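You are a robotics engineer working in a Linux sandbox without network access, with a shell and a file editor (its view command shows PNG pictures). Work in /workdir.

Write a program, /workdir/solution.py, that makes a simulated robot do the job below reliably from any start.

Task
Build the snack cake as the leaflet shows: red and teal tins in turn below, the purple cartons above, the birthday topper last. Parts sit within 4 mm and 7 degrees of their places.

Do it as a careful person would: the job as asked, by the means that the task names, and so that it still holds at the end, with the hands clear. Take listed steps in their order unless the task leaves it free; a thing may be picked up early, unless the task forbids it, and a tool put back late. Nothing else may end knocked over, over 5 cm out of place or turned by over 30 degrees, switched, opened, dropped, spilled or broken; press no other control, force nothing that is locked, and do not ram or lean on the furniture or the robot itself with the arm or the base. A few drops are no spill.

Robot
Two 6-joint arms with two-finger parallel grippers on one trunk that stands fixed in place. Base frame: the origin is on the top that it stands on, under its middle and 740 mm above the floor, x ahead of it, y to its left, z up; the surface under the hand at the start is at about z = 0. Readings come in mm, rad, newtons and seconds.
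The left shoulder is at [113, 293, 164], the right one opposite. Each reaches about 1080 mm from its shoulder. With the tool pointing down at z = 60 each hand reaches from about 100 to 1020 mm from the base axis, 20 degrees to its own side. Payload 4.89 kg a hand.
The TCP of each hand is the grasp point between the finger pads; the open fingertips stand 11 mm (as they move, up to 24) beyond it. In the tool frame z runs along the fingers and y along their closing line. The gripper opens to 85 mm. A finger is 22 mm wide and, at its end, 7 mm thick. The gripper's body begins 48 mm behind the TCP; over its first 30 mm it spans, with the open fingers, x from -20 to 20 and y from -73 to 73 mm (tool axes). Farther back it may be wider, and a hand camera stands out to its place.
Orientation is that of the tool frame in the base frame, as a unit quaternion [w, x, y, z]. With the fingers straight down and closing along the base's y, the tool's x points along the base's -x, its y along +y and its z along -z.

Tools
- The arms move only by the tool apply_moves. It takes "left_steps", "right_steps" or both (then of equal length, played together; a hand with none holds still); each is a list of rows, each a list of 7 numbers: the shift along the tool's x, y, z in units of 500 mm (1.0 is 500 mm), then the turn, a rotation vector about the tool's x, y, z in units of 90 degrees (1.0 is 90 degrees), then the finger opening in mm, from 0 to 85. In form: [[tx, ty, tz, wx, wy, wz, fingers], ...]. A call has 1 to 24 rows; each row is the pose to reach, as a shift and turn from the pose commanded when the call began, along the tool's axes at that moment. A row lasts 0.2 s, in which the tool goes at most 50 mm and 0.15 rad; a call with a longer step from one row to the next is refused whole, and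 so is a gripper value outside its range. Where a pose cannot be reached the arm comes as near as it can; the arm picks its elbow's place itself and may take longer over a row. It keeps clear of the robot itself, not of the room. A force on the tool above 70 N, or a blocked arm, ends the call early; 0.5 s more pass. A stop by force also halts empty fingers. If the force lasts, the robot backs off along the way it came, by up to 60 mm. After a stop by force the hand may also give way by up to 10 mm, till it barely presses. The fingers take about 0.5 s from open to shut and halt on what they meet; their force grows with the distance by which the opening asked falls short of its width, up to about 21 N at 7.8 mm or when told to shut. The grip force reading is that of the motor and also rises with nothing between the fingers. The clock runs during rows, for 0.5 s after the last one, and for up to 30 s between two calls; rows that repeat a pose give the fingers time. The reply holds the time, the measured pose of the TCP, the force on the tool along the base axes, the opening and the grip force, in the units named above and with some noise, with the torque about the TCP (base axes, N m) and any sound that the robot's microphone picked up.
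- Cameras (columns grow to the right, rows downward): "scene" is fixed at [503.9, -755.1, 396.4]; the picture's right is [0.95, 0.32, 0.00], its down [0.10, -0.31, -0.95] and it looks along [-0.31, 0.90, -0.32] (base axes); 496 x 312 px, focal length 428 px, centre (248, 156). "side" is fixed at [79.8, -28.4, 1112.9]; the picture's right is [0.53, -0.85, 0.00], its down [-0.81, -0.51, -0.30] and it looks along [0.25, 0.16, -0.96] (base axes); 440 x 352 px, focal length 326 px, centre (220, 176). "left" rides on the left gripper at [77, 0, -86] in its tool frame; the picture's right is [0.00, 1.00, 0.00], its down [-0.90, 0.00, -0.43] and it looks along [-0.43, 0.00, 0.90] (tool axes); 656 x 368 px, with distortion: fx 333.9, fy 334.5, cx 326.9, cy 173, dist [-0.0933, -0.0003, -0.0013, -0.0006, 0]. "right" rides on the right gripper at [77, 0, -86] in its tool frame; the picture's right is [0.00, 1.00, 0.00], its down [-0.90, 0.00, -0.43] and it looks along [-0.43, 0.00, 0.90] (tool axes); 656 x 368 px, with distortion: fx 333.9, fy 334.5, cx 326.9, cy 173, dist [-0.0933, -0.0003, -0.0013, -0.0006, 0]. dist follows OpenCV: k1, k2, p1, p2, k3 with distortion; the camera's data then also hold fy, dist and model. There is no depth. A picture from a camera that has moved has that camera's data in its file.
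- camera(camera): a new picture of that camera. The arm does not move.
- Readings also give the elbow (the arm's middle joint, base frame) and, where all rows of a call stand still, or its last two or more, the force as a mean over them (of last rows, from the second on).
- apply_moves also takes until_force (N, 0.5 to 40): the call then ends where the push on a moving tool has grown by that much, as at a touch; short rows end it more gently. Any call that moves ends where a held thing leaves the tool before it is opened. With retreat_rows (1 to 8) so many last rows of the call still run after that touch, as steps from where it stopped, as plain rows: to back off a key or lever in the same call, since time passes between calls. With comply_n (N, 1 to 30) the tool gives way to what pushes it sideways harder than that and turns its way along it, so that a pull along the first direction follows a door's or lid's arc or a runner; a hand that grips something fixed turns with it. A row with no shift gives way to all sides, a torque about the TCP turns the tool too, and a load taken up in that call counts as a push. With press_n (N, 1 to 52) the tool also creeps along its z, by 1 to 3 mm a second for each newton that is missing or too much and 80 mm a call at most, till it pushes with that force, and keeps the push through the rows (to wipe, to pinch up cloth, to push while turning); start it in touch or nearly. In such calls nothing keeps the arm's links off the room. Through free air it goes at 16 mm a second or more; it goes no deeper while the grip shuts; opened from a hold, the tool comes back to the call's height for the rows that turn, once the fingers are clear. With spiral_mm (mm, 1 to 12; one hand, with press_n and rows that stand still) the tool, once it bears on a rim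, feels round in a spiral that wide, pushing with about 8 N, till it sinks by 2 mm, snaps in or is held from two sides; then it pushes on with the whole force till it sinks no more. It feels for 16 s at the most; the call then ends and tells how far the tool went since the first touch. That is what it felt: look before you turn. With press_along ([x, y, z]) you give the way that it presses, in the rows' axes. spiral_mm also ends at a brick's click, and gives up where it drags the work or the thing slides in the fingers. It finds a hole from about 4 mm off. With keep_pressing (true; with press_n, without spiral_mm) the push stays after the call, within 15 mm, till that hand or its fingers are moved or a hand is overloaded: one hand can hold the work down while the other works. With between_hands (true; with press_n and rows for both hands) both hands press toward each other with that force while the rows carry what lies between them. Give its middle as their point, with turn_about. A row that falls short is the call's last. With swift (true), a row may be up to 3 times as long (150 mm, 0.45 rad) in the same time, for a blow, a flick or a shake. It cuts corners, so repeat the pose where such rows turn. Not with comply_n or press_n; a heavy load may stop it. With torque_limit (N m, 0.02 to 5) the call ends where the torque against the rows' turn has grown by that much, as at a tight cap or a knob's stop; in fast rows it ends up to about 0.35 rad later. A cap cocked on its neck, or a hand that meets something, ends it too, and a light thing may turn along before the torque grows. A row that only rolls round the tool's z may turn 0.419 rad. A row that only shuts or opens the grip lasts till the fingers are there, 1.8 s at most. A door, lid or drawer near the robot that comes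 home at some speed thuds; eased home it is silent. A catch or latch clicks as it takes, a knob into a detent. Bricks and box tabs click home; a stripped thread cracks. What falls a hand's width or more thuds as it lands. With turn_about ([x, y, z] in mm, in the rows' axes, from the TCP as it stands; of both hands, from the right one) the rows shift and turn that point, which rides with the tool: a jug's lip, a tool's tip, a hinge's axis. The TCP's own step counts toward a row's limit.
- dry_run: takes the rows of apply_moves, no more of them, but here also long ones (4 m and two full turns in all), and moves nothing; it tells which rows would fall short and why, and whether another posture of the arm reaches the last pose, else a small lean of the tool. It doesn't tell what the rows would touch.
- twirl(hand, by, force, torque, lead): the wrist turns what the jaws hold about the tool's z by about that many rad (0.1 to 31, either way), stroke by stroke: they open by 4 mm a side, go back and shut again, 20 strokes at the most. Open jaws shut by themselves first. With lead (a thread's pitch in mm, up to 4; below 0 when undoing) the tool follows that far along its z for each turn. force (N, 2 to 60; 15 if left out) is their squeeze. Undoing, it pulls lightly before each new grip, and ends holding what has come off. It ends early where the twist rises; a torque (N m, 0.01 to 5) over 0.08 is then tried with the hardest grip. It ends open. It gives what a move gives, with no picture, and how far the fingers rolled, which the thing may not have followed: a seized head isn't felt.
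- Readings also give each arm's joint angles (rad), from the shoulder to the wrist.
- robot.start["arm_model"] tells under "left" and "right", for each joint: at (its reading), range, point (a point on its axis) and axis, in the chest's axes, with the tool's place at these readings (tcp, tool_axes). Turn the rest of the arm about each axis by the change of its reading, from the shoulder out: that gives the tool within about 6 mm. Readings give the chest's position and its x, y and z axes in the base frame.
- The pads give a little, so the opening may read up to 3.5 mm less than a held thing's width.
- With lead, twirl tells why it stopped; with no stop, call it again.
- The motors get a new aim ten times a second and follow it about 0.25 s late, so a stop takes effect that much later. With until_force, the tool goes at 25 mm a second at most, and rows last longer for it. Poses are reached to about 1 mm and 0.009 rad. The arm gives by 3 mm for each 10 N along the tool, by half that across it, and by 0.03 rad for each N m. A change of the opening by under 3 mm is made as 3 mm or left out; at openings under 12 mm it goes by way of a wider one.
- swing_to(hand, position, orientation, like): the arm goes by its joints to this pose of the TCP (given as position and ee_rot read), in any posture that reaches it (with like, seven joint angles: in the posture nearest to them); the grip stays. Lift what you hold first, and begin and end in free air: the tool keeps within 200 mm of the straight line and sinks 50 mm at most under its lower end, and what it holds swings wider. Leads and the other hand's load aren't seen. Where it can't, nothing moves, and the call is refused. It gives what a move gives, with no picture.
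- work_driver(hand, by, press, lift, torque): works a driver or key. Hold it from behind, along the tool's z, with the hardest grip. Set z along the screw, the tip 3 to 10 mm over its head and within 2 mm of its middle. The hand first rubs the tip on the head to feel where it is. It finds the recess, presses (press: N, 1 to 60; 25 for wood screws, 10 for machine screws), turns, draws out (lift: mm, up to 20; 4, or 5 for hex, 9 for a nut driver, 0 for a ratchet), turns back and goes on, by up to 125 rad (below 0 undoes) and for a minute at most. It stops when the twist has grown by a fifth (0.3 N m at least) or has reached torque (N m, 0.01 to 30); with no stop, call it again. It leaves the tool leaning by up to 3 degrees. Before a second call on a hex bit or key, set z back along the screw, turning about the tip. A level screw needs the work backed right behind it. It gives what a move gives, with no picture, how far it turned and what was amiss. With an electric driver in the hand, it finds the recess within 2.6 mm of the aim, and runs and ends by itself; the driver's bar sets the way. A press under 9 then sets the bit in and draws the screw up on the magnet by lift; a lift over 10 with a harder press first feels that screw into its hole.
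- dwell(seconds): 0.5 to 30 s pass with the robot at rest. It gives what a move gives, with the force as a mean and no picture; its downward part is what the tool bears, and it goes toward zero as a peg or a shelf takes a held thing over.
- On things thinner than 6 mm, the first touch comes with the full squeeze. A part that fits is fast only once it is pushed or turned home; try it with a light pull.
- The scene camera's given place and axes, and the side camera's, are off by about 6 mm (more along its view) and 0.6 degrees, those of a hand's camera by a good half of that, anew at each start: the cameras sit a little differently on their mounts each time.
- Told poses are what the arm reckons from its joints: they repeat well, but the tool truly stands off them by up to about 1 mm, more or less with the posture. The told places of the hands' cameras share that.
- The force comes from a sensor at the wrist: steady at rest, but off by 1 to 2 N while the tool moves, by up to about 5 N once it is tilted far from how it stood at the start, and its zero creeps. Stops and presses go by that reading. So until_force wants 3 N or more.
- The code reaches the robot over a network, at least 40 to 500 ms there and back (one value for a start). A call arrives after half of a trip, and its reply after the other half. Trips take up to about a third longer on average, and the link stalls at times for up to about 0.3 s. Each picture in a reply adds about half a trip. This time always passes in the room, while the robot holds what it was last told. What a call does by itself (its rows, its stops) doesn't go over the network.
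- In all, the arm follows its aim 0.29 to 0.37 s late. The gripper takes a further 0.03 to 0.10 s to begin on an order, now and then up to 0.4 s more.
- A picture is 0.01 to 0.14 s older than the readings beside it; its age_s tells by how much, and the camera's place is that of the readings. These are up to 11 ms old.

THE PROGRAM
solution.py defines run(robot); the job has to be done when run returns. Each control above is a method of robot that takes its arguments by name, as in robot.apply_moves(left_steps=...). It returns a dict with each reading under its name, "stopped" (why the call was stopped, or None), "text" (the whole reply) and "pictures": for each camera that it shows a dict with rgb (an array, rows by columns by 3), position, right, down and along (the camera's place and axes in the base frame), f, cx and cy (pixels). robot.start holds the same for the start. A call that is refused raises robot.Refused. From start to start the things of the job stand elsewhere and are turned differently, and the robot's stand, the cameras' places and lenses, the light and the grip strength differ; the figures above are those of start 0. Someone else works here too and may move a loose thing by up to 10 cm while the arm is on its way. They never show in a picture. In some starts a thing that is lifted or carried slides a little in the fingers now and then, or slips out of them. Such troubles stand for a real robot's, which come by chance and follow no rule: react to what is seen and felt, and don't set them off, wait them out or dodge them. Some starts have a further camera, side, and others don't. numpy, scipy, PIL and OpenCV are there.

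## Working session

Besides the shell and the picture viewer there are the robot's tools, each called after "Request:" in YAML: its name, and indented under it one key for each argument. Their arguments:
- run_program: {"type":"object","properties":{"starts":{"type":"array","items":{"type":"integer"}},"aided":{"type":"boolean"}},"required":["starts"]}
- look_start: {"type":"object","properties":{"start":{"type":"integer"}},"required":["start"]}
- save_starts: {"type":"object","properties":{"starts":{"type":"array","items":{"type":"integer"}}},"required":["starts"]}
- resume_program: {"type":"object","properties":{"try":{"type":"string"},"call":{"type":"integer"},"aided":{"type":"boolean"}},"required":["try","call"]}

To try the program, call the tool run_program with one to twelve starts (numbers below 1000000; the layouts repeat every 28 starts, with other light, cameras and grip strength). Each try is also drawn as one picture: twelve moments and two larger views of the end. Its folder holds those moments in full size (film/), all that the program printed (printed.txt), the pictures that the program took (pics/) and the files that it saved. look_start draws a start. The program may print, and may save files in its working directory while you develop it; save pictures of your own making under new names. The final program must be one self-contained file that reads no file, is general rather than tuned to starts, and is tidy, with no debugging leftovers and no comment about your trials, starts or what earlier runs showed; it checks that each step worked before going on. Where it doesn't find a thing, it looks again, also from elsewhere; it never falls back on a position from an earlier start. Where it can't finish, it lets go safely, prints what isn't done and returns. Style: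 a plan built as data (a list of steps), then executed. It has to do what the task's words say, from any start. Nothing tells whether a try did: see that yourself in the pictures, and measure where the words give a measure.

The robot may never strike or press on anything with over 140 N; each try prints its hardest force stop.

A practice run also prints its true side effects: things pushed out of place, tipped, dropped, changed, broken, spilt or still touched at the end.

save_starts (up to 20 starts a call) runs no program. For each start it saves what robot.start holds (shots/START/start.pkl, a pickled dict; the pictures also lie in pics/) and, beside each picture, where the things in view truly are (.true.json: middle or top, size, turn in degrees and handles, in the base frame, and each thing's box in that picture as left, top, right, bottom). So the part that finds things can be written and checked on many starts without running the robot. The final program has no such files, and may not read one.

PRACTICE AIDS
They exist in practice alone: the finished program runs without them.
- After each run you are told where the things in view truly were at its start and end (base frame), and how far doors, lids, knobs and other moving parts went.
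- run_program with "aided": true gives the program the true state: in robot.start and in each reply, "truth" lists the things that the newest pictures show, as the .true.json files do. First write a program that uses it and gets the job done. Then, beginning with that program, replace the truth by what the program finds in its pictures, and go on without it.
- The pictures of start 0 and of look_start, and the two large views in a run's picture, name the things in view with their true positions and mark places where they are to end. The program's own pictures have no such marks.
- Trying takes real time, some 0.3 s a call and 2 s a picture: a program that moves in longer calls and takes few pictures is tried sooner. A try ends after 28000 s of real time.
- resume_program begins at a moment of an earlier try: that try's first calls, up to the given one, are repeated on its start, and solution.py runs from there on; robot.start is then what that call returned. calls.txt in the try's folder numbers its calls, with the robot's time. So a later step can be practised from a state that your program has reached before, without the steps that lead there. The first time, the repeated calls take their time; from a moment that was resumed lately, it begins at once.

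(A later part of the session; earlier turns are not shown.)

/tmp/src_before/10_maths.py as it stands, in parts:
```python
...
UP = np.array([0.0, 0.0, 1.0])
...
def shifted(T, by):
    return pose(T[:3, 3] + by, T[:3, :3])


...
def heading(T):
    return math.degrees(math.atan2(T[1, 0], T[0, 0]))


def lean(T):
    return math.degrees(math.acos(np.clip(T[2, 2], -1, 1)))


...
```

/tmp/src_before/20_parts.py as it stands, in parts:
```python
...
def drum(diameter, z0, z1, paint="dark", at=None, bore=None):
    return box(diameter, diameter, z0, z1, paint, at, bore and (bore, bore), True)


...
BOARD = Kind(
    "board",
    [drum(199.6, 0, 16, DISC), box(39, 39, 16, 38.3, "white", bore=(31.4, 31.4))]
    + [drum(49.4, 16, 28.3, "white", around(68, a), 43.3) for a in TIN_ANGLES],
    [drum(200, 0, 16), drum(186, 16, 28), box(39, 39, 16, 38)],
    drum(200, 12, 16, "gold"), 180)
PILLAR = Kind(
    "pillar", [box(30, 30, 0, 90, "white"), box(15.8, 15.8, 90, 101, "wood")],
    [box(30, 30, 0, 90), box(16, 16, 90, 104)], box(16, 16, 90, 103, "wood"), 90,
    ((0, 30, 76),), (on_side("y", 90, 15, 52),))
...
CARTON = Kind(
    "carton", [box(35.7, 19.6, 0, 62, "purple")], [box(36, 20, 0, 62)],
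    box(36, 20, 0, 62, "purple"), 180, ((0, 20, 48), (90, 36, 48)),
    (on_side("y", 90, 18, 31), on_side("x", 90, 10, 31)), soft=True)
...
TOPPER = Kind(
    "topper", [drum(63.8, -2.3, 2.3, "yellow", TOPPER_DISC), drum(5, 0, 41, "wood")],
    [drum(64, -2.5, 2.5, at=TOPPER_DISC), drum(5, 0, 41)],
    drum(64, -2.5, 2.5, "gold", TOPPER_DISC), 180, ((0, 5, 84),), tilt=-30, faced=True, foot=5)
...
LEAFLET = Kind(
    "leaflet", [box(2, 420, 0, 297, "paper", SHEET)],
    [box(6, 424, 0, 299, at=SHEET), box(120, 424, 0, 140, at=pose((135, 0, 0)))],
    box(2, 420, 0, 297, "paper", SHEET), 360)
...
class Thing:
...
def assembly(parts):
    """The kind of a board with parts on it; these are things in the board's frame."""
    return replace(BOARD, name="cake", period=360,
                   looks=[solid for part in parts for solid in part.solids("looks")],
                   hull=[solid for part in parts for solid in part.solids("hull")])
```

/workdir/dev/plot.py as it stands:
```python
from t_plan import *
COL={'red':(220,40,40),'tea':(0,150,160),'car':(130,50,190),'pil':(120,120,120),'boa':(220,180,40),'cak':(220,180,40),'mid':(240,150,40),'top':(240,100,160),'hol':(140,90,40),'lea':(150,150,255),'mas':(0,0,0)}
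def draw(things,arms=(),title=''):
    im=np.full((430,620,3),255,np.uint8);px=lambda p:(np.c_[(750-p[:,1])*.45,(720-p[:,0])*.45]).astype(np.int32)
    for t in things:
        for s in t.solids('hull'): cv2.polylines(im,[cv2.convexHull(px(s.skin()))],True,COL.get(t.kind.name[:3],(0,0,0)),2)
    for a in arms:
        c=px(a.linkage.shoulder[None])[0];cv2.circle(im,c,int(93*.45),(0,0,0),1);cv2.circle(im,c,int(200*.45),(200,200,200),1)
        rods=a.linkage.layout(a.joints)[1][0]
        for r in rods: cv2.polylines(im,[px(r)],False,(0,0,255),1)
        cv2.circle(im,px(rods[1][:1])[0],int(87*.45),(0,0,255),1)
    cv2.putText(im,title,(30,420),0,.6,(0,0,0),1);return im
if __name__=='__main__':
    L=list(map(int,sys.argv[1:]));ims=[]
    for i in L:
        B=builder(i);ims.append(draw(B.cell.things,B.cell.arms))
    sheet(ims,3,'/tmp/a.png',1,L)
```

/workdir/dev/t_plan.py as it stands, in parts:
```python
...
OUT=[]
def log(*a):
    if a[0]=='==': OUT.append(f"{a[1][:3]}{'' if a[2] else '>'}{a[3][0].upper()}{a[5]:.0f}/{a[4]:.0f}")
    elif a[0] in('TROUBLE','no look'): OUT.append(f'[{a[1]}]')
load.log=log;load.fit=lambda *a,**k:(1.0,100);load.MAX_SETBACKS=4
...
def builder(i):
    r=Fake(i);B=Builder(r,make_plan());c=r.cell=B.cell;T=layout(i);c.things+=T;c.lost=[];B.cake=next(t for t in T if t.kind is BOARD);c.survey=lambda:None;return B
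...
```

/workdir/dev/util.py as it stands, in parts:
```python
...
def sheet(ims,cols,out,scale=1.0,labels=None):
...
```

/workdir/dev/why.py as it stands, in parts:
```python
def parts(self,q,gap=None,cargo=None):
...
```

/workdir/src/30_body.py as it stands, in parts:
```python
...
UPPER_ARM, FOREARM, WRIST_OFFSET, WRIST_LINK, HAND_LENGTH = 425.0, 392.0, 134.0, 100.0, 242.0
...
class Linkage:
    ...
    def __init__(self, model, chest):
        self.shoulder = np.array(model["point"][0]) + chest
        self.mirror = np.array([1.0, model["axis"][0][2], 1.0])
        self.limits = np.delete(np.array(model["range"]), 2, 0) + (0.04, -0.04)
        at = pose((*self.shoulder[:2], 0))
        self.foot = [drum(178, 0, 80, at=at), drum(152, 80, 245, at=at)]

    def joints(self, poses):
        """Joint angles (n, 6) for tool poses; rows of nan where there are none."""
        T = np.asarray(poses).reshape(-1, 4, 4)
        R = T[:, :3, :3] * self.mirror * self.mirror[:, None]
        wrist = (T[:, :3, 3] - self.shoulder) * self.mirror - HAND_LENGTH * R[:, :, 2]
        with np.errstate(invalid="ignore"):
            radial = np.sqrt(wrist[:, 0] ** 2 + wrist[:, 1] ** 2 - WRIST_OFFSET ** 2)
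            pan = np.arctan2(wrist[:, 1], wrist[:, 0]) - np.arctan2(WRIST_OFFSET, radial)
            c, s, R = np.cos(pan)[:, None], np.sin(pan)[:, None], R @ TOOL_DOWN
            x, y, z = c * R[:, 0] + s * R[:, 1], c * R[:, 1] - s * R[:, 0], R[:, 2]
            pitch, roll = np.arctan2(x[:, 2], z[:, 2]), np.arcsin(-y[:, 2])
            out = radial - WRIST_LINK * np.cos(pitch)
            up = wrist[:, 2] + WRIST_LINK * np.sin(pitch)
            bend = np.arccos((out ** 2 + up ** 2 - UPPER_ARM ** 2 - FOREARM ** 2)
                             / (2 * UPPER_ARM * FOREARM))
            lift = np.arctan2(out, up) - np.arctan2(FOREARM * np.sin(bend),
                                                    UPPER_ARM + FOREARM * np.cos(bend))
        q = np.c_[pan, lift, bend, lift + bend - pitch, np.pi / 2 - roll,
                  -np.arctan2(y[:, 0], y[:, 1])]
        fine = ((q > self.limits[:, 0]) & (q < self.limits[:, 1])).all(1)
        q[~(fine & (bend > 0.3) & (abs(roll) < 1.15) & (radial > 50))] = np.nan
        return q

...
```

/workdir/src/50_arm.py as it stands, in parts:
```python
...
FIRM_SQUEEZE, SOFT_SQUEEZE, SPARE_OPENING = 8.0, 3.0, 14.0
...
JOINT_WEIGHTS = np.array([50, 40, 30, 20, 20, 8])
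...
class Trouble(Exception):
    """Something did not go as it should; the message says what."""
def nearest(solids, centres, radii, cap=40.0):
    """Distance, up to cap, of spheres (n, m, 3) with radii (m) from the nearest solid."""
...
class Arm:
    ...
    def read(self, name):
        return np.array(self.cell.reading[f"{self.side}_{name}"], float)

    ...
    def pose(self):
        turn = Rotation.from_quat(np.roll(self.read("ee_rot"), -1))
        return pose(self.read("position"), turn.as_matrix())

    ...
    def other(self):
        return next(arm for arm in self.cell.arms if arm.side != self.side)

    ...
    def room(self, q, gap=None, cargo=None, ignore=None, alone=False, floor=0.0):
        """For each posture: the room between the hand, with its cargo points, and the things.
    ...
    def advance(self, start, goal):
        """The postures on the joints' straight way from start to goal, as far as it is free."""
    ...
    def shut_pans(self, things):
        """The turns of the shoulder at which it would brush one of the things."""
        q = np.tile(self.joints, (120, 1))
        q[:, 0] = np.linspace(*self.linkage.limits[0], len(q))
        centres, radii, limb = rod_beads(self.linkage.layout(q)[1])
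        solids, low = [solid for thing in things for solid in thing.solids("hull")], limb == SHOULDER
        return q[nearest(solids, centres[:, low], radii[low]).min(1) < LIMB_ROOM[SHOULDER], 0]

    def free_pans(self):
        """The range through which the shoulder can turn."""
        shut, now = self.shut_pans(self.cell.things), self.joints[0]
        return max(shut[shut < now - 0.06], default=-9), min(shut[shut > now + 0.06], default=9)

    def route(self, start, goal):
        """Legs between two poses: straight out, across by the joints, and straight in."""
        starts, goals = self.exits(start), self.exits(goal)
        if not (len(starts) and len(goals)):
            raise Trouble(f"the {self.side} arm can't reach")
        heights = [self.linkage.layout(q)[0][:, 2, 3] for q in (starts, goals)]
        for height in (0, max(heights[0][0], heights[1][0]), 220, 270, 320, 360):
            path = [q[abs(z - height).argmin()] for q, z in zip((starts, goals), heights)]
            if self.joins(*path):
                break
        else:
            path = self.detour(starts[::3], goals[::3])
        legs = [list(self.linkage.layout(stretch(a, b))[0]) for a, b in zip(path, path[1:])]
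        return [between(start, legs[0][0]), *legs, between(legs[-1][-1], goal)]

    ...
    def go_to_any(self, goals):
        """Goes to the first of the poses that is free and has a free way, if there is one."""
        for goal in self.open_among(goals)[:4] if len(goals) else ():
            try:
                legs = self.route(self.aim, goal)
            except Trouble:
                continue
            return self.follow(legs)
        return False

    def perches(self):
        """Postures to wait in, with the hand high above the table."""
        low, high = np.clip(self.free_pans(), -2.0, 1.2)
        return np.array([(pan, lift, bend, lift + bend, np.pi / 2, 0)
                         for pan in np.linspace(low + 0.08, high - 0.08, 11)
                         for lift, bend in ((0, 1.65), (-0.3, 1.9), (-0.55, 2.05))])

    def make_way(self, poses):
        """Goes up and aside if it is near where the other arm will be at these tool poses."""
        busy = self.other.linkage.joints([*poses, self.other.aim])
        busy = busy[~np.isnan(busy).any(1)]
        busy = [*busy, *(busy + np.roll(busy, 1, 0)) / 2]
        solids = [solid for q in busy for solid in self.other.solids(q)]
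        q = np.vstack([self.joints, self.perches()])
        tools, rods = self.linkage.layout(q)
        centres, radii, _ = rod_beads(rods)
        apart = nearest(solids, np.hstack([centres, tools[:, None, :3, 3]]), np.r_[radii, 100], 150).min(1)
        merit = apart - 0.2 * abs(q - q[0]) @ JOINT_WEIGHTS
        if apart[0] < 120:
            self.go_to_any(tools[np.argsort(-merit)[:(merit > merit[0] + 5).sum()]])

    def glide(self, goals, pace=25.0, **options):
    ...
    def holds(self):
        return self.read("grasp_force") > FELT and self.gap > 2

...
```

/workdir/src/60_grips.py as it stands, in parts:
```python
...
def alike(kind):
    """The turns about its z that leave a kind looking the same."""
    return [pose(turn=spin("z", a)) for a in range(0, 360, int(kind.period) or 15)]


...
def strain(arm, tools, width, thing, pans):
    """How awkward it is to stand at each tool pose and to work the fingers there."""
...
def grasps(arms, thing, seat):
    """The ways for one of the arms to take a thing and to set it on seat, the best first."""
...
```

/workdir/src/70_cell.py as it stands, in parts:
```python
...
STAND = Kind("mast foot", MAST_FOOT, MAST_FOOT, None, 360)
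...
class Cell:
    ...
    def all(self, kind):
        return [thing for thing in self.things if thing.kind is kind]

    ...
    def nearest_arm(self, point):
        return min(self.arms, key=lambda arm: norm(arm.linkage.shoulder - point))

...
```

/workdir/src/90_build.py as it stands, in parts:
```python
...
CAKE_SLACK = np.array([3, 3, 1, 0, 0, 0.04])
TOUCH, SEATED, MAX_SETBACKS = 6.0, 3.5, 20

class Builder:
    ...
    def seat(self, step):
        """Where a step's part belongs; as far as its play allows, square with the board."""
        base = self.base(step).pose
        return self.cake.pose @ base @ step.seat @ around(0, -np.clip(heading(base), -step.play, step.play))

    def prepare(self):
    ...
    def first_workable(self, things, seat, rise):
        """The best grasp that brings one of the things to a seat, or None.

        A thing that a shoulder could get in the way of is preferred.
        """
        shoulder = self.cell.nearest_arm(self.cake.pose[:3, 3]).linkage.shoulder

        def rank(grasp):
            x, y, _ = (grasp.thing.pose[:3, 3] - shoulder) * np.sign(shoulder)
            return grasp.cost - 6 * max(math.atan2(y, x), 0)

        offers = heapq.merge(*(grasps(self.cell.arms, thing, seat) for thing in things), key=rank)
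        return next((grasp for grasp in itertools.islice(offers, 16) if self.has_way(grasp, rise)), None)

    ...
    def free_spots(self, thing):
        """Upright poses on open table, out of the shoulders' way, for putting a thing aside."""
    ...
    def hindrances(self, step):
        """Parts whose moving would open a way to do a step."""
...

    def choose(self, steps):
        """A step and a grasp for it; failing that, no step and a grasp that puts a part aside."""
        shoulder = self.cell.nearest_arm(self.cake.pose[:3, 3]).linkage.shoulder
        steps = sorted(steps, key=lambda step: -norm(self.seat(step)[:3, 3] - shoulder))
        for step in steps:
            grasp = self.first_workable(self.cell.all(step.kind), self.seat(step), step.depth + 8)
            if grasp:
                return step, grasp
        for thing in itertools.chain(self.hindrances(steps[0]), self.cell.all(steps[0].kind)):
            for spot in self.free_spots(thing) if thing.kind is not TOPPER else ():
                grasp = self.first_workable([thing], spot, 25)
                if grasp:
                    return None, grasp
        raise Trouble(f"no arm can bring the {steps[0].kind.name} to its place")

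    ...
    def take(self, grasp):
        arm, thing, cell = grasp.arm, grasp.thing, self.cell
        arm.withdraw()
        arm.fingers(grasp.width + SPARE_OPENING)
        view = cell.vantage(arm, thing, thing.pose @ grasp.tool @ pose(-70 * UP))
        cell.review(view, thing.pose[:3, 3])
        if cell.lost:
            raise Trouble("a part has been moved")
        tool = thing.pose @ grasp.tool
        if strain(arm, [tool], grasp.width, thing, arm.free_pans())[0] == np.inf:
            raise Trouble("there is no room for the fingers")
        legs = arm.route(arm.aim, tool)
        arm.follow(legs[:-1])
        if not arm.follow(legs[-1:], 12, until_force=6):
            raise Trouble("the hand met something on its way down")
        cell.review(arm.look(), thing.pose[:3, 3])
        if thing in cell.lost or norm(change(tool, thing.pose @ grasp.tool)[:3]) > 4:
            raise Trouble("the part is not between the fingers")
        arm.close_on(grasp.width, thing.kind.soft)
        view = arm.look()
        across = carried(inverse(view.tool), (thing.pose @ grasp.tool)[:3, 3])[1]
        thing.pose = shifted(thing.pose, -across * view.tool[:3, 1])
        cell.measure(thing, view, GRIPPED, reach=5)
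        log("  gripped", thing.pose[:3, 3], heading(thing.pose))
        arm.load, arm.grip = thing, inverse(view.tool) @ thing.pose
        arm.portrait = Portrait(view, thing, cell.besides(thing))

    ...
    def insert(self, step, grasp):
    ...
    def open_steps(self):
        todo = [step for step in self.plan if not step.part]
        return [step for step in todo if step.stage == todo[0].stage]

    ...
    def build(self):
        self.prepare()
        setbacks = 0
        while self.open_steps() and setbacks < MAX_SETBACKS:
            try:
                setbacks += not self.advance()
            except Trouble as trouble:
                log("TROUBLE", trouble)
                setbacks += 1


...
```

```bash
cd /workdir/dev && cat > /tmp/s.py <<'E'
import sys;sys.path.insert(0,'/workdir/dev')
from t_plan import *
for i in (17,25,5):
    B=builder(i);c=B.cell;R=c.arms[1]
    t=min(c.all(CARTON),key=lambda t:norm(t.pose[:2,3]-R.linkage.shoulder[:2]))
    c.things=[x for x in c.things if x is t or x.kind in (BOARD,LEAFLET,STAND)]
    print(i,t.pose[:2,3],heading(t.pose),R.linkage.shoulder,norm(t.pose[:2,3]-R.linkage.shoulder[:2]))
    for arm in c.arms:
      arm.other.solids=lambda q:[]
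      for tilt in range(0,90,15):
        res=[]
        for cost,tool,w in holds(CARTON,tilt):
            for a in alike(CARTON):
                T=t.pose@a@tool;q=arm.linkage.joints(T)
                if np.isnan(q).any(): continue
                p=parts(arm,q,w+SPARE_OPENING);k=sorted(p,key=p.get)[:2];res.append((p[k[0]],w,[(x,round(p[x])) for x in k],round(np.degrees(q[0,0]))))
        res.sort(key=lambda r:-r[0]);print(' ',arm.side,tilt,[r[1:] for r in res[:2]])
      del arm.other.solids
E
OMP_NUM_THREADS=1 python /tmp/s.py; cat x_dry.py t_dry.py t_self.py
```

```text
17 [  70. -302.] 105.00000000000001 [  60. -420.  164.] 118.4229707446997
  left 0 [(20, [('other-4', -27), ('carton-4', 7)], 79), (20, [('other-4', -27), ('carton-4', 7)], 79)]
  left 15 [(20, [('other-4', -1), ('carton-4', 7)], 79), (20, [('other-4', -2), ('carton-4', 7)], 79)]
  left 30 [(20, [('other-4', -2), ('carton-4', 7)], 79), (20, [('other-4', -5), ('carton-4', 7)], 79)]
  left 45 [(36, [('other-4', -21), ('carton-4', 7)], 64), (36, [('other-4', -21), ('carton-4', 7)], 64)]
  left 60 [(36, [('other-4', -20), ('carton-4', 7)], 60), (36, [('other-4', -20), ('carton-4', 7)], 60)]
  left 75 [(36, [('mast-1', -55), ('other-4', -48)], 97), (36, [('mast-1', -55), ('other-4', -48)], 97)]
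  right 0 []
  right 15 [(20, [('self1-4', -46), ('self0-4', -22)], 44), (20, [('self1-4', -46), ('foot-4', -37)], 44)]
  right 30 [(20, [('self1-4', -3), ('foot-4', -2)], 62), (20, [('foot-4', -3), ('self1-4', -3)], 62)]
  right 45 [(20, [('foot-4', -2), ('carton-4', 7)], 70), (20, [('foot-4', -2), ('carton-4', 7)], 70)]
  right 60 [(20, [('mast-3', -11), ('foot-4', -10)], 74), (20, [('mast-3', -11), ('foot-4', -10)], 74)]
  right 75 [(36, [('foot-4', -18), ('self1-4', -2)], 10), (36, [('foot-4', -21), ('self1-4', -7)], 10)]
25 [  87. -299.] 15.999999999999996 [  60.  -419.9  164.1] 123.87820631571961
  left 0 [(36, [('other-4', -17), ('carton-4', 7)], 77), (36, [('other-4', -17), ('carton-4', 7)], 77)]
  left 15 [(36, [('other-4', -1), ('carton-4', 7)], 77), (36, [('other-4', -2), ('carton-4', 7)], 77)]
  left 30 [(36, [('other-4', -1), ('carton-4', 7)], 78), (36, [('other-4', -4), ('carton-4', 7)], 78)]
  left 45 [(20, [('other-4', -8), ('carton-4', 7)], 62), (20, [('other-4', -8), ('carton-4', 7)], 62)]
  left 60 [(20, [('other-4', -6), ('carton-4', 7)], 59), (20, [('other-4', -6), ('carton-4', 7)], 59)]
  left 75 [(36, [('mast foot-3', -61), ('mast-1', -41)], 79), (20, [('mast-1', -62), ('other-4', -46)], 96)]
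  right 0 []
  right 15 [(36, [('self1-4', -44), ('self0-4', -21)], 40), (36, [('self1-4', -44), ('foot-4', -27)], 40)]
  right 30 [(36, [('foot-4', -1), ('self1-4', 0)], 59), (36, [('foot-4', -1), ('self1-4', 0)], 59)]
  right 45 [(36, [('foot-4', -1), ('carton-4', 7)], 68), (36, [('foot-4', -1), ('carton-4', 7)], 68)]
  right 60 [(36, [('foot-4', -8), ('mast-3', -6)], 71), (36, [('foot-4', -8), ('mast-3', -6)], 71)]
  right 75 [(20, [('foot-4', -5), ('carton-4', 7)], 11), (20, [('foot-4', -8), ('carton-4', 7)], 11)]
5 [  33. -256.] -78.0 [  59.8 -419.8  164. ] 165.9779503428091
  left 0 [(20, [('carton-4', 7), ('other-4', 17)], 81), (20, [('carton-4', 7), ('other-4', 17)], 81)]
  left 15 [(20, [('carton-4', 7), ('mast-3', 8)], 81), (20, [('carton-4', 7), ('mast-3', 9)], 81)]
  left 30 [(36, [('carton-4', 7), ('other-4', 8)], 70), (36, [('carton-4', 7), ('other-4', 8)], 70)]
  left 45 [(36, [('carton-4', 7), ('other-4', 10)], 65), (36, [('carton-4', 7), ('other-4', 8)], 66)]
  left 60 [(36, [('carton-4', 7), ('other-4', 11)], 62), (36, [('carton-4', 7), ('other-4', 11)], 62)]
  left 75 [(36, [('mast-2', -61), ('self6-4', -42)], 100), (36, [('mast-2', -61), ('self6-4', -10)], 100)]
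  right 0 [(20, [('self1-4', -46), ('room-2', -39)], 45), (20, [('self1-4', -46), ('self0-4', -40)], 45)]
  right 15 [(20, [('carton-4', 7), ('self1-3', 9)], 65), (20, [('carton-4', 7), ('self1-4', 11)], 65)]
  right 30 [(20, [('carton-4', 7), ('mast-1', 28)], 73), (20, [('carton-4', 7), ('mast-1', 28)], 73)]
  right 45 [(20, [('mast-3', -16), ('carton-4', 7)], 78), (20, [('mast-3', -16), ('carton-4', 7)], 78)]
  right 60 [(36, [('self1-3', 1), ('self6-4', 6)], 125), (36, [('self1-3', -5), ('self6-4', 5)], 124)]
  right 75 [(36, [('self6-4', -3), ('carton-4', 7)], 130), (36, [('self6-4', -4), ('carton-4', 7)], 129)]
def _run(robot):
    cell=Cell(robot);L,R=cell.arms;cell.things=[];rng=np.random.default_rng(int(abs(L.joints[0])*1000));out=[]
    for arm in (L,R):
        q0=arm.joints
        while sum(o[0]==arm.side for o in out)<150:
            T=pose((rng.uniform(0,450),np.sign(arm.linkage.shoulder[1])*rng.uniform(0,750),rng.uniform(30,300)),spin('z',rng.uniform(0,360))@TOOL_DOWN@spin('y',rng.choice([0,0,15,30,45,60,75])*rng.choice([-1,1]))@spin('z',rng.choice([0,180])))
            q=arm.linkage.joints(T)[0]
            if np.isnan(q).any(): continue
            way=stretch(q0,q);room=arm.room(way);bad=np.flatnonzero(room<-SELF_ROOM-3)
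            if not len(bad): continue
            way=way[:bad[0]+1]
            if len(way)<14: continue
            c=parts(arm,way[-1]);k=min(c,key=c.get)
            if k[:4] in('room','othe') or np.isnan(arm.linkage.joints(arm.linkage.layout(way)[0])).any(): continue
            idx=np.unique(np.r_[np.linspace(0,len(way)-13,11).astype(int)[1:],np.arange(len(way)-12,len(way))]);way=way[idx]
            steps=[change(pose(),inverse(arm.aim)@X) for X in arm.linkage.layout(way)[0]]
            try: txt=robot.dry_run(**{arm.side+'_steps':[[*map(float,np.r_[s[:3]/500,s[3:]/(np.pi/2)]),85.0] for s in steps]})['text']
            except Exception as e: log(str(e)[:100]);continue
            out.append((arm.side,[parts(arm,x) for x in way],txt,way))
    pickle.dump(out,open('dry.pkl','wb'))
from load import *
import re,collections
D=collections.defaultdict(list);F=collections.Counter()
for f in glob.glob(f'../runs/{sys.argv[1]}_start*/dry.pkl'):
  for side,P,txt,way in pickle.load(open(f,'rb')):
    m=re.search(r'\(row (\d+): ([^;]*);',txt)
    c=P[int(m.group(1))-1] if m else P[-1];k=min(c,key=c.get)
    if m: D[k,m.group(2)[-14:]].append(round(c[k]))
    else: F[k]+=1
for k,v in D.items(): print(k,sorted(v)[::-1][:25])
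print('free',F)
import glob,pickle,re
for f in sorted(glob.glob('/workdir/src/[0-3]*.py')): exec(open(f).read())
from util import start
s=start(1);A=Linkage(s['arm_model']['left'],np.array(s['chest position']))
D=pickle.load(open('../runs/005_start1/dry.pkl','rb'))
hb=hand_beads(50);rows=[]
for T,q0,t in D:
    q=A.joints(T)
    if np.isnan(q).any(): continue
    assert abs(q[0]-q0).max()<.01
    T2,L=A.layout(q);assert abs(T2[0]-T).max()<1e-6
    P,r,k=link_beads(L);P=np.concatenate([P,carried(T,hb[:,:3])[None]],1);r=np.r_[r,hb[:,3]];k=np.r_[k,np.full(len(hb),7)]
    c={}
    for j,first in((0,4),(1,4),(3,7)):
        m=k>=first;d=rod_distance(P[:,m],L[:,j,0],L[:,j,1])[0]-r[m]-LINK_RADII[j];c[f'L{j}-{k[m][d.argmin()]}']=d.min()
    m=k>=3
    c['foot']=min((x.distance(P[0,m])-r[m]).min() for x in A.foot);c['mast']=(MAST.distance(P[0])-r).min()
    w=min(c,key=c.get)
    if t.startswith('every'): rows.append((c[w],w,'ok'))
    elif "short: row 3 (row 3: the arm would meet the robot's body" in t: rows.append((c[w],w,'BAD '+re.search(r'short by ([\d.]+ mm and [\d.]+)',t).group(1)))
rows.sort()
print('; '.join(f'{a:.0f} {b} {c}' for a,b,c in rows if (-25<a<30) or (a>30 and c!='ok') or (a<0 and c=='ok')))
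```

```bash
cd /workdir && cat > dev/ed.py <<'E'
def sub(f,a,b,n=1):
    f='/workdir/src/'+f if '/' not in f else f
    s=open(f).read();assert s.count(a)>=1,(f,a);open(f,'w').write(s.replace(a,b,n))
E
cd dev && python - <<'E'
from ed import sub
sub('30_body.py','drum(178, 0, 80, at=at), drum(152, 80, 245, at=at)','drum(170, 0, 80, at=at), drum(146, 80, 245, at=at)')
sub('30_body.py','''    def joints(self, poses):''','''    def facing(self, point):
        """The turn of the shoulder with which the hand hangs over a point."""
        x, y, _ = (point - self.shoulder) * self.mirror
        return math.atan2(y, x) - math.asin(min(WRIST_OFFSET / math.hypot(x, y), 1))

    def joints(self, poses):''')
f='90_build.py'
sub(f,'''    def choose(self, steps):''','''    def stranded(self):
        """Parts that a shoulder could not turn to any more, with the lower storey in its way."""
        if any(step.part for step in self.plan):
            return []
        storey = assembly([Thing(step.kind, step.seat) for step in self.plan if step.base is BOARD])
        arm = self.cell.nearest_arm(self.cake.pose[:3, 3])
        limit = max(arm.shut_pans([Thing(storey, self.cake.pose)]), default=-9) - SIDE_REACH
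        return [thing for thing in self.cell.things
                if thing.kind.holds and arm.linkage.facing(thing.pose[:3, 3]) < limit]

    def aside(self, things):
        """A grasp that puts one of the things on a free spot, or None."""
        for thing in things:
            for spot in self.free_spots(thing) if thing.kind is not TOPPER else ():
                grasp = self.first_workable([thing], spot, 25)
                if grasp:
                    return grasp
        return None

    def choose(self, steps):''')
sub(f,'''        shoulder = self.cell.nearest_arm(self.cake.pose[:3, 3]).linkage.shoulder
        steps = sorted(''','''        grasp = self.aside(self.stranded())
        if grasp:
            return None, grasp
        shoulder = self.cell.nearest_arm(self.cake.pose[:3, 3]).linkage.shoulder
        steps = sorted(''')
sub(f,'''        for thing in itertools.chain(self.hindrances(steps[0]), self.cell.all(steps[0].kind)):
            for spot in self.free_spots(thing) if thing.kind is not TOPPER else ():
                grasp = self.first_workable([thing], spot, 25)
                if grasp:
                    return None, grasp
''','''        grasp = self.aside(itertools.chain(self.hindrances(steps[0]), self.cell.all(steps[0].kind)))
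        if grasp:
            return None, grasp
''')
sub(f,'TOUCH, SEATED, MAX_SETBACKS = 6.0, 3.5, 20','TOUCH, SEATED, SIDE_REACH, MAX_SETBACKS = 6.0, 3.5, 0.6, 20')
sub(f,'''        if strain(arm, [tool], grasp.width, thing, arm.free_pans())[0] == np.inf:
''','''        if arm.room(arm.linkage.joints(tool))[0] < -1:
''')
E
cat > /tmp/s.py <<'E'
import sys;sys.path.insert(0,'/workdir/dev')
from t_plan import *
for i in range(28):
    B=builder(i);c=B.cell
    storey = assembly([Thing(step.kind, step.seat) for step in B.plan if step.base is BOARD]);arm=c.nearest_arm(B.cake.pose[:3,3])
    sh=arm.shut_pans([Thing(storey,B.cake.pose)])
    if len(sh): print(i,arm.side,np.degrees([sh.min(),sh.max()]),sorted((round(np.degrees(arm.linkage.facing(t.pose[:3,3]))),t.kind.name) for t in c.things if t.kind.holds)[:5],[t.kind.name for t in B.stranded()])
E
OMP_NUM_THREADS=1 python /tmp/s.py;(OMP_NUM_THREADS=1 timeout 500 python t_plan.py 17 9 11 6 18 > /tmp/p1.txt 2>&1 & OMP_NUM_THREADS=1 timeout 500 python t_plan.py 25 5 > /tmp/p2.txt 2>&1; wait); cat /tmp/p1.txt /tmp/p2.txt
```

```text
9 left [-145.16  -49.33] [(-100, 'red tin'), (-79, 'red tin'), (-73, 'teal tin'), (-54, 'pillar'), (-52, 'teal tin')] ['red tin']
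13 left [-108.52  -94.42] [(-118, 'carton'), (-115, 'teal tin'), (-106, 'pillar'), (-75, 'red tin'), (-69, 'carton')] []
18 left [-80.33 -32.41] [(-100, 'pillar'), (-76, 'teal tin'), (-66, 'teal tin'), (-57, 'red tin'), (-55, 'red tin')] ['pillar', 'teal tin']
17 FAIL pilR15/11 [there is no room for the fingers] pilR15/11 [there is no room for the fingers] pilR15/11 [there is no room for the fingers] pilR15/11 [there is no room for the fingers] 2s 177
9 OK red>L0/3 pilL15/7 redL15/7 teaL0/4 teaL0/3 redL0/4 redL30/12 teaL30/13 midL15/7 carL0/4 carL30/14 carL15/11 carL30/14 topL15/10 topL30/5 31s 1705
11 OK pilL45/16 teaL0/3 redL0/3 redL0/3 teaL0/3 teaL0/3 redL30/14 midL0/3 carL0/3 carL0/4 carL0/4 carL0/4 topL30/15 topL30/5 31s 1584
6 OK pilL0/4 redL0/3 teaL0/3 teaL0/3 redL0/3 redL30/12 teaL0/4 midL0/3 carL0/3 carL0/4 carL15/10 carL45/21 topL0/6 topL30/5 33s 1560
18 OK pil>L15/7 tea>L15/16 pilL15/8 teaL0/3 redL0/3 redL0/3 teaL0/3 teaL0/12 redL15/10 midL0/3 carL0/3 carL0/4 carL0/4 carL0/4 topL0/6 topL45/10 136s 1800
25 OK pilL0/3 teaL0/2 redL0/3 redL0/3 teaL0/3 teaL0/3 redL0/4 midR0/3 carR0/3 carL0/3 carR15/8 carR30/14 topR0/6 topL30/5 34s 1649
5 FAIL pilL0/3 teaL0/3 redR0/3 redL0/3 teaL0/3 teaL0/3 redL15/10 midR0/3 carR0/3 carR0/3 carL0/13 [there is no room for the fingers] carL0/13 [there is no room for the fingers] carL0/13 [there is no room for the fingers] carL0/13 [there is no room for the fingers] 56s 1273
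```

```bash
cd /workdir/dev && python - <<'E'
from ed import sub
f='90_build.py'
sub(f,'''        if arm.room(arm.linkage.joints(tool))[0] < -1:
            raise Trouble("there is no room for the fingers")
''','')
sub(f,'''        return [thing for thing in self.cell.things
                if thing.kind.holds and arm.linkage.facing(thing.pose[:3, 3]) < limit]''','''        return [thing for thing in self.cell.things if thing.kind.holds and thing.kind is not PILLAR
                and arm.linkage.facing(thing.pose[:3, 3]) < limit]''')
sub(f,'''        except Trouble:
            return False
        return True''','''        except Trouble as trouble:
            log("noway", thing.kind.name, arm.side, 180 - lean(grasp.tool), trouble)
            return False
        return True''')
sub('50_arm.py','''        if not (len(starts) and len(goals)):
''','''        if not (len(starts) and len(goals)) or self.room(self.linkage.joints(goal))[0] < -1:
''')
sub('/workdir/dev/t_plan.py',"    elif a[0] in('TROUBLE'","    elif a[0]=='noway': OUT.append(f'(-{a[2][0]}{a[3]:.0f}{str(a[4])[-5:]})')\n    elif a[0] in('TROUBLE'")
E
(OMP_NUM_THREADS=1 timeout 500 python t_plan.py 17 18 > /tmp/p1.txt 2>&1 & OMP_NUM_THREADS=1 timeout 500 python t_plan.py 5 > /tmp/p2.txt 2>&1; wait); cat /tmp/p1.txt /tmp/p2.txt
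```

```text
17 OK (-r15reach) (-r15reach) pilR15/13 teaL0/3 redL0/3 redL0/3 teaL0/3 (-r15reach) teaL45/18 redL0/4 midR0/3 carL0/3 carL0/4 carR0/4 carR45/21 topR0/6 topL30/6 34s 1686
18 OK tea>L0/3 pilL15/7 teaL0/3 redL0/3 redL0/3 teaL0/3 teaL0/4 redL15/10 midL0/3 carL0/3 carL0/4 carL0/4 carL0/4 topL0/6 topL45/10 30s 1675
5 FAIL pilL0/3 teaL0/3 redR0/3 redL0/3 teaL0/3 teaL0/3 redL15/10 midR0/3 carR0/3 carR0/3 (-l0reach) (-l0reach) (-l0reach) carR30/14 (-l0reach) (-l0reach) (-l0reach) (-l15reach) (-l15reach) (-l15reach) (-l15reach) (-l15reach) (-l15reach) (-l30reach) (-l30reach) (-l30reach) (-l30reach) (-l30reach) (-l30reach) (-l45reach) top>R0/5 (-l0reach) (-l0reach) (-l0reach) (-l15reach) (-l15reach) (-l15reach) (-l15reach) (-l15reach) (-l15reach) (-l30reach) (-l30reach) (-l30reach) (-l30reach) (-l30reach) (-l30reach) (-l45reach) top>L0/5 (-l0reach) (-l0reach) (-l0reach) (-l15reach) (-l15reach) (-l15reach) (-l15reach) (-l15reach) (-l15reach) (-l30reach) (-l30reach) (-l30reach) (-l30reach) (-l30reach) (-l30reach) (-l45reach) top>L0/5 (-l0reach) (-l0reach) (-l0reach) (-l15reach) (-l15reach) (-l15reach) (-l15reach) (-l15reach) (-l15reach) (-l30reach) (-l30reach) (-l30reach) (-l30reach) (-l30reach) (-l30reach) (-l45reach) top>L0/5 41s 1771
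```

```bash
cd /workdir/dev && cat > /tmp/s.py <<'E'
import sys;sys.path.insert(0,'/workdir/dev')
from plot import *
B=builder(5);c=B.cell;B.prepare()
for k in range(11): B.advance()
print(OUT)
t=c.all(CARTON)[0];print(t.pose[:3,3]);st=B.open_steps()[0]
for g in itertools.islice(grasps(c.arms,t,B.seat(st)),5):
    a=g.arm;T=t.pose@g.tool;a.other.make_way([T,g.seat@g.tool])
    print(a.side,g.cost,why(a,T,g.width+14),np.degrees(a.other.joints),np.degrees(a.other.free_pans()))
R=c.arms[1]
for tilt in range(0,90,15):
    for cost,tool,w in holds(CARTON,tilt):
        s=strain(R,[t.pose@a@tool for a in alike(CARTON)],w,t,R.free_pans()).min()
        if s<np.inf: print(tilt,w,s,[why(R,B.seat(st)@a@tool,w+14) for a in alike(CARTON)])
sheet([draw(c.things,c.arms)],1,'/tmp/a.png')
E
OMP_NUM_THREADS=1 python /tmp/s.py
```

```text
['pilL0/3', 'teaL0/3', 'redR0/3', 'redL0/3', 'teaL0/3', 'teaL0/3', 'redL15/10', 'midR0/3', 'carR0/3', 'carR0/3', '(-l0reach)', '(-l0reach)', '(-l0reach)', 'carR30/14']
[  33. -256.    0.]
left 12.880904290403796 other-2:-104 [64.17 -0.   94.54 94.54 90.   -0.  ] [-515.66  515.66]
left 13.823529575803207 other-2:-105 [64.17 -0.   94.54 94.54 90.   -0.  ] [-515.66  515.66]
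left 14.820851996177392 other-2:-106 [64.17 -0.   94.54 94.54 90.   -0.  ] [-515.66  515.66]
left 17.058877150046676 other-2:-5 [-75.17 -31.51 117.46  85.94  90.    -0.  ] [-515.66  515.66]
left 17.12909369075694 other-3:-43 [-75.17 -31.51 117.46  85.94  90.    -0.  ] [-515.66  515.66]
15 20 4.257228912723855 ['cake-4:-8', 'cake-4:-8']
15 20 4.244698593059056 ['cake-4:-3', 'cake-4:-3']
15 20 4.232364847882821 ['cake-4:2', 'cake-4:2']
15 20 2.5677206623883384 ['cake-4:-3', 'cake-4:-3']
15 20 2.544165813081665 ['cake-4:2', 'cake-4:2']
30 20 4.59893152723334 ['cake-4:-8', 'cake-4:-8']
30 20 4.592671382003673 ['cake-4:-4', 'cake-4:-4']
30 20 4.586491400557215 ['cake-4:1', 'cake-4:1']
30 20 2.358546541825742 ['cake-4:-8', 'cake-4:-8']
30 20 2.3377955139185795 ['cake-4:-4', 'cake-4:-4']
30 20 2.317350619687672 ['cake-4:1', 'cake-4:1']
60 36 3.721773492328074 ['cake-4:22', 'cake-4:-8']
```

```bash
cd /workdir/dev && python - <<'E'
from ed import sub
sub('50_arm.py','''        apart = nearest(solids, np.hstack([centres, tools[:, None, :3, 3]]), np.r_[radii, 100], 150).min(1)
        merit = apart - 0.2 * abs(q - q[0]) @ JOINT_WEIGHTS
        if apart[0] < 120:
            self.go_to_any(tools[np.argsort(-merit)[:(merit > merit[0] + 5).sum()]])
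''','''        apart = nearest(solids, np.hstack([centres, tools[:, None, :3, 3]]), np.r_[radii, 100], 120)
        cost = norm(120 - apart, axis=1) + 0.3 * abs(q - q[0]) @ JOINT_WEIGHTS
        self.go_to_any(tools[np.argsort(cost)[:(cost < cost[0] - 5).sum()]])
''')
sub('50_arm.py','low, high = np.clip(self.free_pans(), -2.0, 1.2)','low, high = np.clip(self.free_pans(), -2.3, 1.2)')
E
(OMP_NUM_THREADS=1 timeout 570 python t_plan.py 5 0 1 2 3 4 6 7 8 9 10 11 12 13 > /tmp/p1.txt 2>&1 & OMP_NUM_THREADS=1 timeout 570 python t_plan.py 14 15 16 17 18 19 20 21 22 23 24 25 26 27 > /tmp/p2.txt 2>&1; wait); cat /tmp/p1.txt /tmp/p2.txt
```

```text
5 FAIL pilL0/3 teaL0/3 redR0/3 redL0/3 teaL0/3 teaL0/3 redL15/10 midR0/3 carR0/3 carR0/3 (-l0reach) (-l0reach) (-l0reach) carR30/14 (-l0reach) (-l0reach) (-l0reach) (-l15reach) (-l15reach) (-l15reach) (-l15reach) (-l15reach) (-l15reach) (-l30reach) (-l30reach) (-l30reach) (-l30reach) (-l30reach) (-l30reach) (-l45reach) top>R0/5 (-l0reach) (-l0reach) (-l0reach) (-l15reach) (-l15reach) (-l15reach) (-l15reach) (-l15reach) (-l15reach) (-l30reach) (-l30reach) (-l30reach) (-l30reach) (-l30reach) (-l30reach) (-l45reach) top>L0/5 (-l0reach) (-l0reach) (-l0reach) (-l15reach) (-l15reach) (-l15reach) (-l15reach) (-l15reach) (-l15reach) (-l30reach) (-l30reach) (-l30reach) (-l30reach) (-l30reach) (-l30reach) (-l45reach) top>L0/5 (-l0reach) (-l0reach) (-l0reach) (-l15reach) (-l15reach) (-l15reach) (-l15reach) (-l15reach) (-l15reach) (-l30reach) (-l30reach) (-l30reach) (-l30reach) (-l30reach) (-l30reach) (-l45reach) top>L0/5 46s 1977
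0 OK pilL0/3 redL0/2 teaL0/3 teaL0/3 redL0/3 redL45/17 teaL0/7 midR0/3 carL0/3 carL0/4 carR0/6 carR45/17 topL0/6 topL30/5 37s 1719
1 OK pilL0/2 redL0/3 teaL0/3 teaL0/3 redL0/3 redL30/12 teaL0/4 midR0/3 carL0/3 (-l0reach) carR0/4 carR0/4 (-l0reach) (-l0reach) (-l0reach) carR30/16 topR0/6 topL30/5 37s 1648
2 OK pilL0/3 redL0/2 teaL0/3 teaL0/3 redL0/3 (-r0reach) redL15/7 teaL30/13 midR0/3 carL0/3 carL0/3 (-l0reach) carR0/4 carR0/4 topR15/10 topL30/6 36s 1616
3 OK pilL0/3 teaL0/2 redL0/3 redL0/3 teaL0/3 teaL15/7 redL30/13 midL0/3 carL0/3 carL0/3 carL0/4 carR0/6 topR0/6 topL30/6 32s 1594
4 OK pilL0/3 redL0/2 teaL0/2 teaL0/3 redL0/3 redL0/3 teaL0/4 midL0/3 carR0/3 carL0/3 carR15/8 (-l0reach) (-l0reach) (-l0reach) (-l15reach) (-l15reach) (-l15reach) (-l15reach) (-l15reach) carR45/22 topR0/7 topL30/8 38s 1613
6 OK pilL0/4 redL0/3 teaL0/3 teaL0/3 redL0/3 redL30/12 teaL0/4 midL0/3 carL0/3 carL0/4 carL15/10 carL45/21 topL0/6 topL30/5 35s 1590
7 OK pilL0/3 redL0/2 teaL0/3 teaL0/3 redL0/3 redL15/8 teaL0/4 midR0/3 carR0/4 carR0/3 carR15/8 carR30/13 topR0/6 topL30/6 40s 1514
8 OK pilL0/2 redL0/3 teaL0/3 teaL0/3 redL0/3 redL30/12 teaL0/4 midR0/3 carL0/4 carR0/3 carR0/3 carR0/4 topR0/6 topL30/5 41s 1568
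9 OK red>L0/3 pilL15/7 redL15/7 teaL0/4 teaL0/3 redL0/4 redL30/12 teaL30/13 midL15/7 carL0/4 carL30/14 carL15/11 carL30/14 topL15/10 topL30/5 37s 1706
10 OK pilL15/7 teaL0/3 redL0/3 redL0/3 teaL0/3 teaL0/4 redL15/10 midL0/3 (-l0reach) (-l0reach) carR0/5 carR0/4 carL30/12 (-l0reach) (-l0reach) (-l0reach) (-l15reach) (-l15reach) (-l15reach) (-l15reach) (-l15reach) (-l15reach) carR60/22 topR15/12 topL30/6 39s 1753
11 OK pilL45/16 teaL0/3 redL0/3 redL0/3 teaL0/3 teaL0/3 redL30/14 midL0/3 carL0/3 carL0/4 carL0/4 carL0/4 topL30/15 topL30/5 34s 1576
12 OK pilL0/3 redL0/2 teaL0/2 teaL0/3 redL15/7 redL15/8 teaL0/4 midR0/3 carL0/3 carR0/3 carR0/3 carR0/3 topR30/15 topL30/6 42s 1539
13 OK pilL0/3 redL0/3 teaL0/4 teaL0/3 redL0/3 redL0/3 teaL15/9 midL0/3 carL0/3 carL0/4 carL45/20 carL45/21 topL0/6 topL30/5 35s 1578
14 OK pilL0/3 redL0/3 teaR0/3 teaL30/12 redL0/3 redL15/8 teaL15/9 midL0/3 carL0/3 (-l0reach) carR0/4 carR0/4 carR0/4 topR0/6 topL30/5 34s 1614
15 OK pilL0/2 teaL0/2 redR0/3 redL0/3 teaL0/3 teaL15/7 redL0/4 midR0/3 carR0/3 carL0/3 carL0/3 carR0/4 topR15/11 topL30/5 33s 1643
16 OK pilL0/3 redL0/2 teaL0/3 teaL0/3 redL0/3 redL0/4 teaL0/5 midR0/3 carL0/3 carR0/3 carR0/3 (-l0reach) (-l0reach) (-l0reach) carR45/17 topR0/6 topL30/5 35s 1564
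17 OK (-r15reach) (-r15reach) pilR15/13 teaL0/3 redL0/3 redL0/3 teaL0/3 (-r15reach) teaL45/18 redL0/4 midR0/3 carL0/3 (-l0reach) carR0/4 carR0/4 carR45/21 topR0/6 topL30/6 35s 1700
18 OK tea>L0/3 pilL15/7 teaL0/3 redL0/3 redL0/3 teaL0/3 teaL0/4 redL15/10 midL0/3 carL0/3 carL0/4 carL0/4 carL0/4 topL0/6 topL45/10 31s 1671
19 OK pilL0/2 redL0/2 teaL0/2 teaL0/3 redL0/3 redL0/4 teaL15/9 midR0/3 carR0/3 (-l0reach) carR0/4 (-l0reach) carR0/4 carR15/8 topR0/6 topR30/6 34s 1528
20 OK pilL0/2 redL0/2 teaL0/2 teaL0/3 redL0/3 redL0/4 teaL0/4 midR0/3 carR0/3 carR0/3 carR0/3 carR0/4 topR0/6 topL30/5 35s 1500
21 OK pilL15/7 teaL0/2 redL0/3 redL0/3 teaL0/3 teaL0/3 redL0/4 midR0/3 carR0/3 carL0/3 carR0/4 carR15/9 topR15/11 topL30/5 37s 1638
22 OK pilL45/16 teaL0/2 redL0/3 redL0/3 teaL0/3 teaL30/11 redL30/13 midL0/3 (-l0reach) carR0/4 (-l0reach) carR0/4 (-l0reach) carR0/5 carR0/6 topR0/6 topL30/6 43s 1644
23 OK pilL30/11 redL0/2 teaL0/3 teaL0/3 redL0/2 redL0/4 teaL0/4 midR0/3 carR0/3 carR0/4 carR0/5 carR15/8 topR0/6 topL30/5 38s 1494
24 OK pilL0/3 redL0/2 teaR0/2 teaL0/3 redL0/3 redL30/12 teaL0/4 midR0/3 carR0/3 carR0/4 carR0/4 (-l0reach) (-l0reach) (-l0reach) carR45/17 topR0/6 topR30/7 38s 1622
25 OK pilL0/3 teaL0/2 redL0/3 redL0/3 teaL0/3 teaL0/3 redL0/4 midR0/3 carR0/3 carL0/3 carR15/8 carR30/14 topR0/6 topL30/5 40s 1646
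26 OK pilL0/3 redL0/2 teaL0/2 teaL0/3 redL0/3 redL0/4 teaL0/4 midR0/3 carR0/4 carR15/8 (-l0reach) carR30/15 (-l0reach) (-l0reach) (-l0reach) carR45/18 topR0/6 topL30/5 61s 1634
27 OK pilL0/3 teaL0/2 redL0/3 redR0/7 teaL0/3 teaL0/5 redL0/4 midR0/3 carR0/3 carR0/4 carR30/12 carR15/11 topR0/6 topL30/6 43s 1646
```

```bash
cd /workdir/dev && cat > /tmp/s.py <<'E'
import sys;sys.path.insert(0,'/workdir/dev')
from plot import *
for i in (1,5):
  B=builder(i);c=B.cell;B.prepare()
  hw=Builder.has_way;ims=[]
  def h(self,g,rise):
    r=hw(self,g,rise)
    if not r:
        a=g.arm;T=g.thing.pose@g.tool;print(a.side,why(a,T,g.width+14),why(a,shifted(g.seat@g.tool,rise*UP),g.width),np.degrees(a.other.joints),np.degrees(a.joints),np.degrees(a.other.free_pans()))
    return r
  Builder.has_way=h
  for k in range(11+(i==1)): B.advance()
  Builder.has_way=hw
E
OMP_NUM_THREADS=1 python /tmp/s.py
```

```text
left other-3:-27 room-1:17 [ 64.17 -31.51 117.46  85.94  90.     0.  ] [ 31.89   1.49 106.9  108.39  90.   -25.11] [-515.66  515.66]
left other-3:-78 cake-4:23 [ 64.17 -31.51 117.46  85.94  90.    -0.  ] [-69.79  -0.    94.54  94.54  90.     0.  ] [-515.66  515.66]
left other-3:-83 cake-4:23 [ 64.17 -31.51 117.46  85.94  90.    -0.  ] [-69.79  -0.    94.54  94.54  90.     0.  ] [-515.66  515.66]
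left other-3:-88 cake-4:23 [ 64.17 -31.51 117.46  85.94  90.    -0.  ] [-69.79  -0.    94.54  94.54  90.     0.  ] [-515.66  515.66]
left other-3:-17 room-1:17 [-69.79 -31.51 117.46  85.94  90.     0.  ] [-12.38  -0.    94.54  94.54  90.    -0.  ] [-515.66  515.66]
left other-3:-54 room-1:17 [ 64.17 -31.51 117.46  85.94  90.    -0.  ] [-12.38  -0.    94.54  94.54  90.    -0.  ] [-515.66  515.66]
left other-3:-16 room-1:17 [-69.79 -31.51 117.46  85.94  90.     0.  ] [-12.38  -0.    94.54  94.54  90.    -0.  ] [-515.66  515.66]
```

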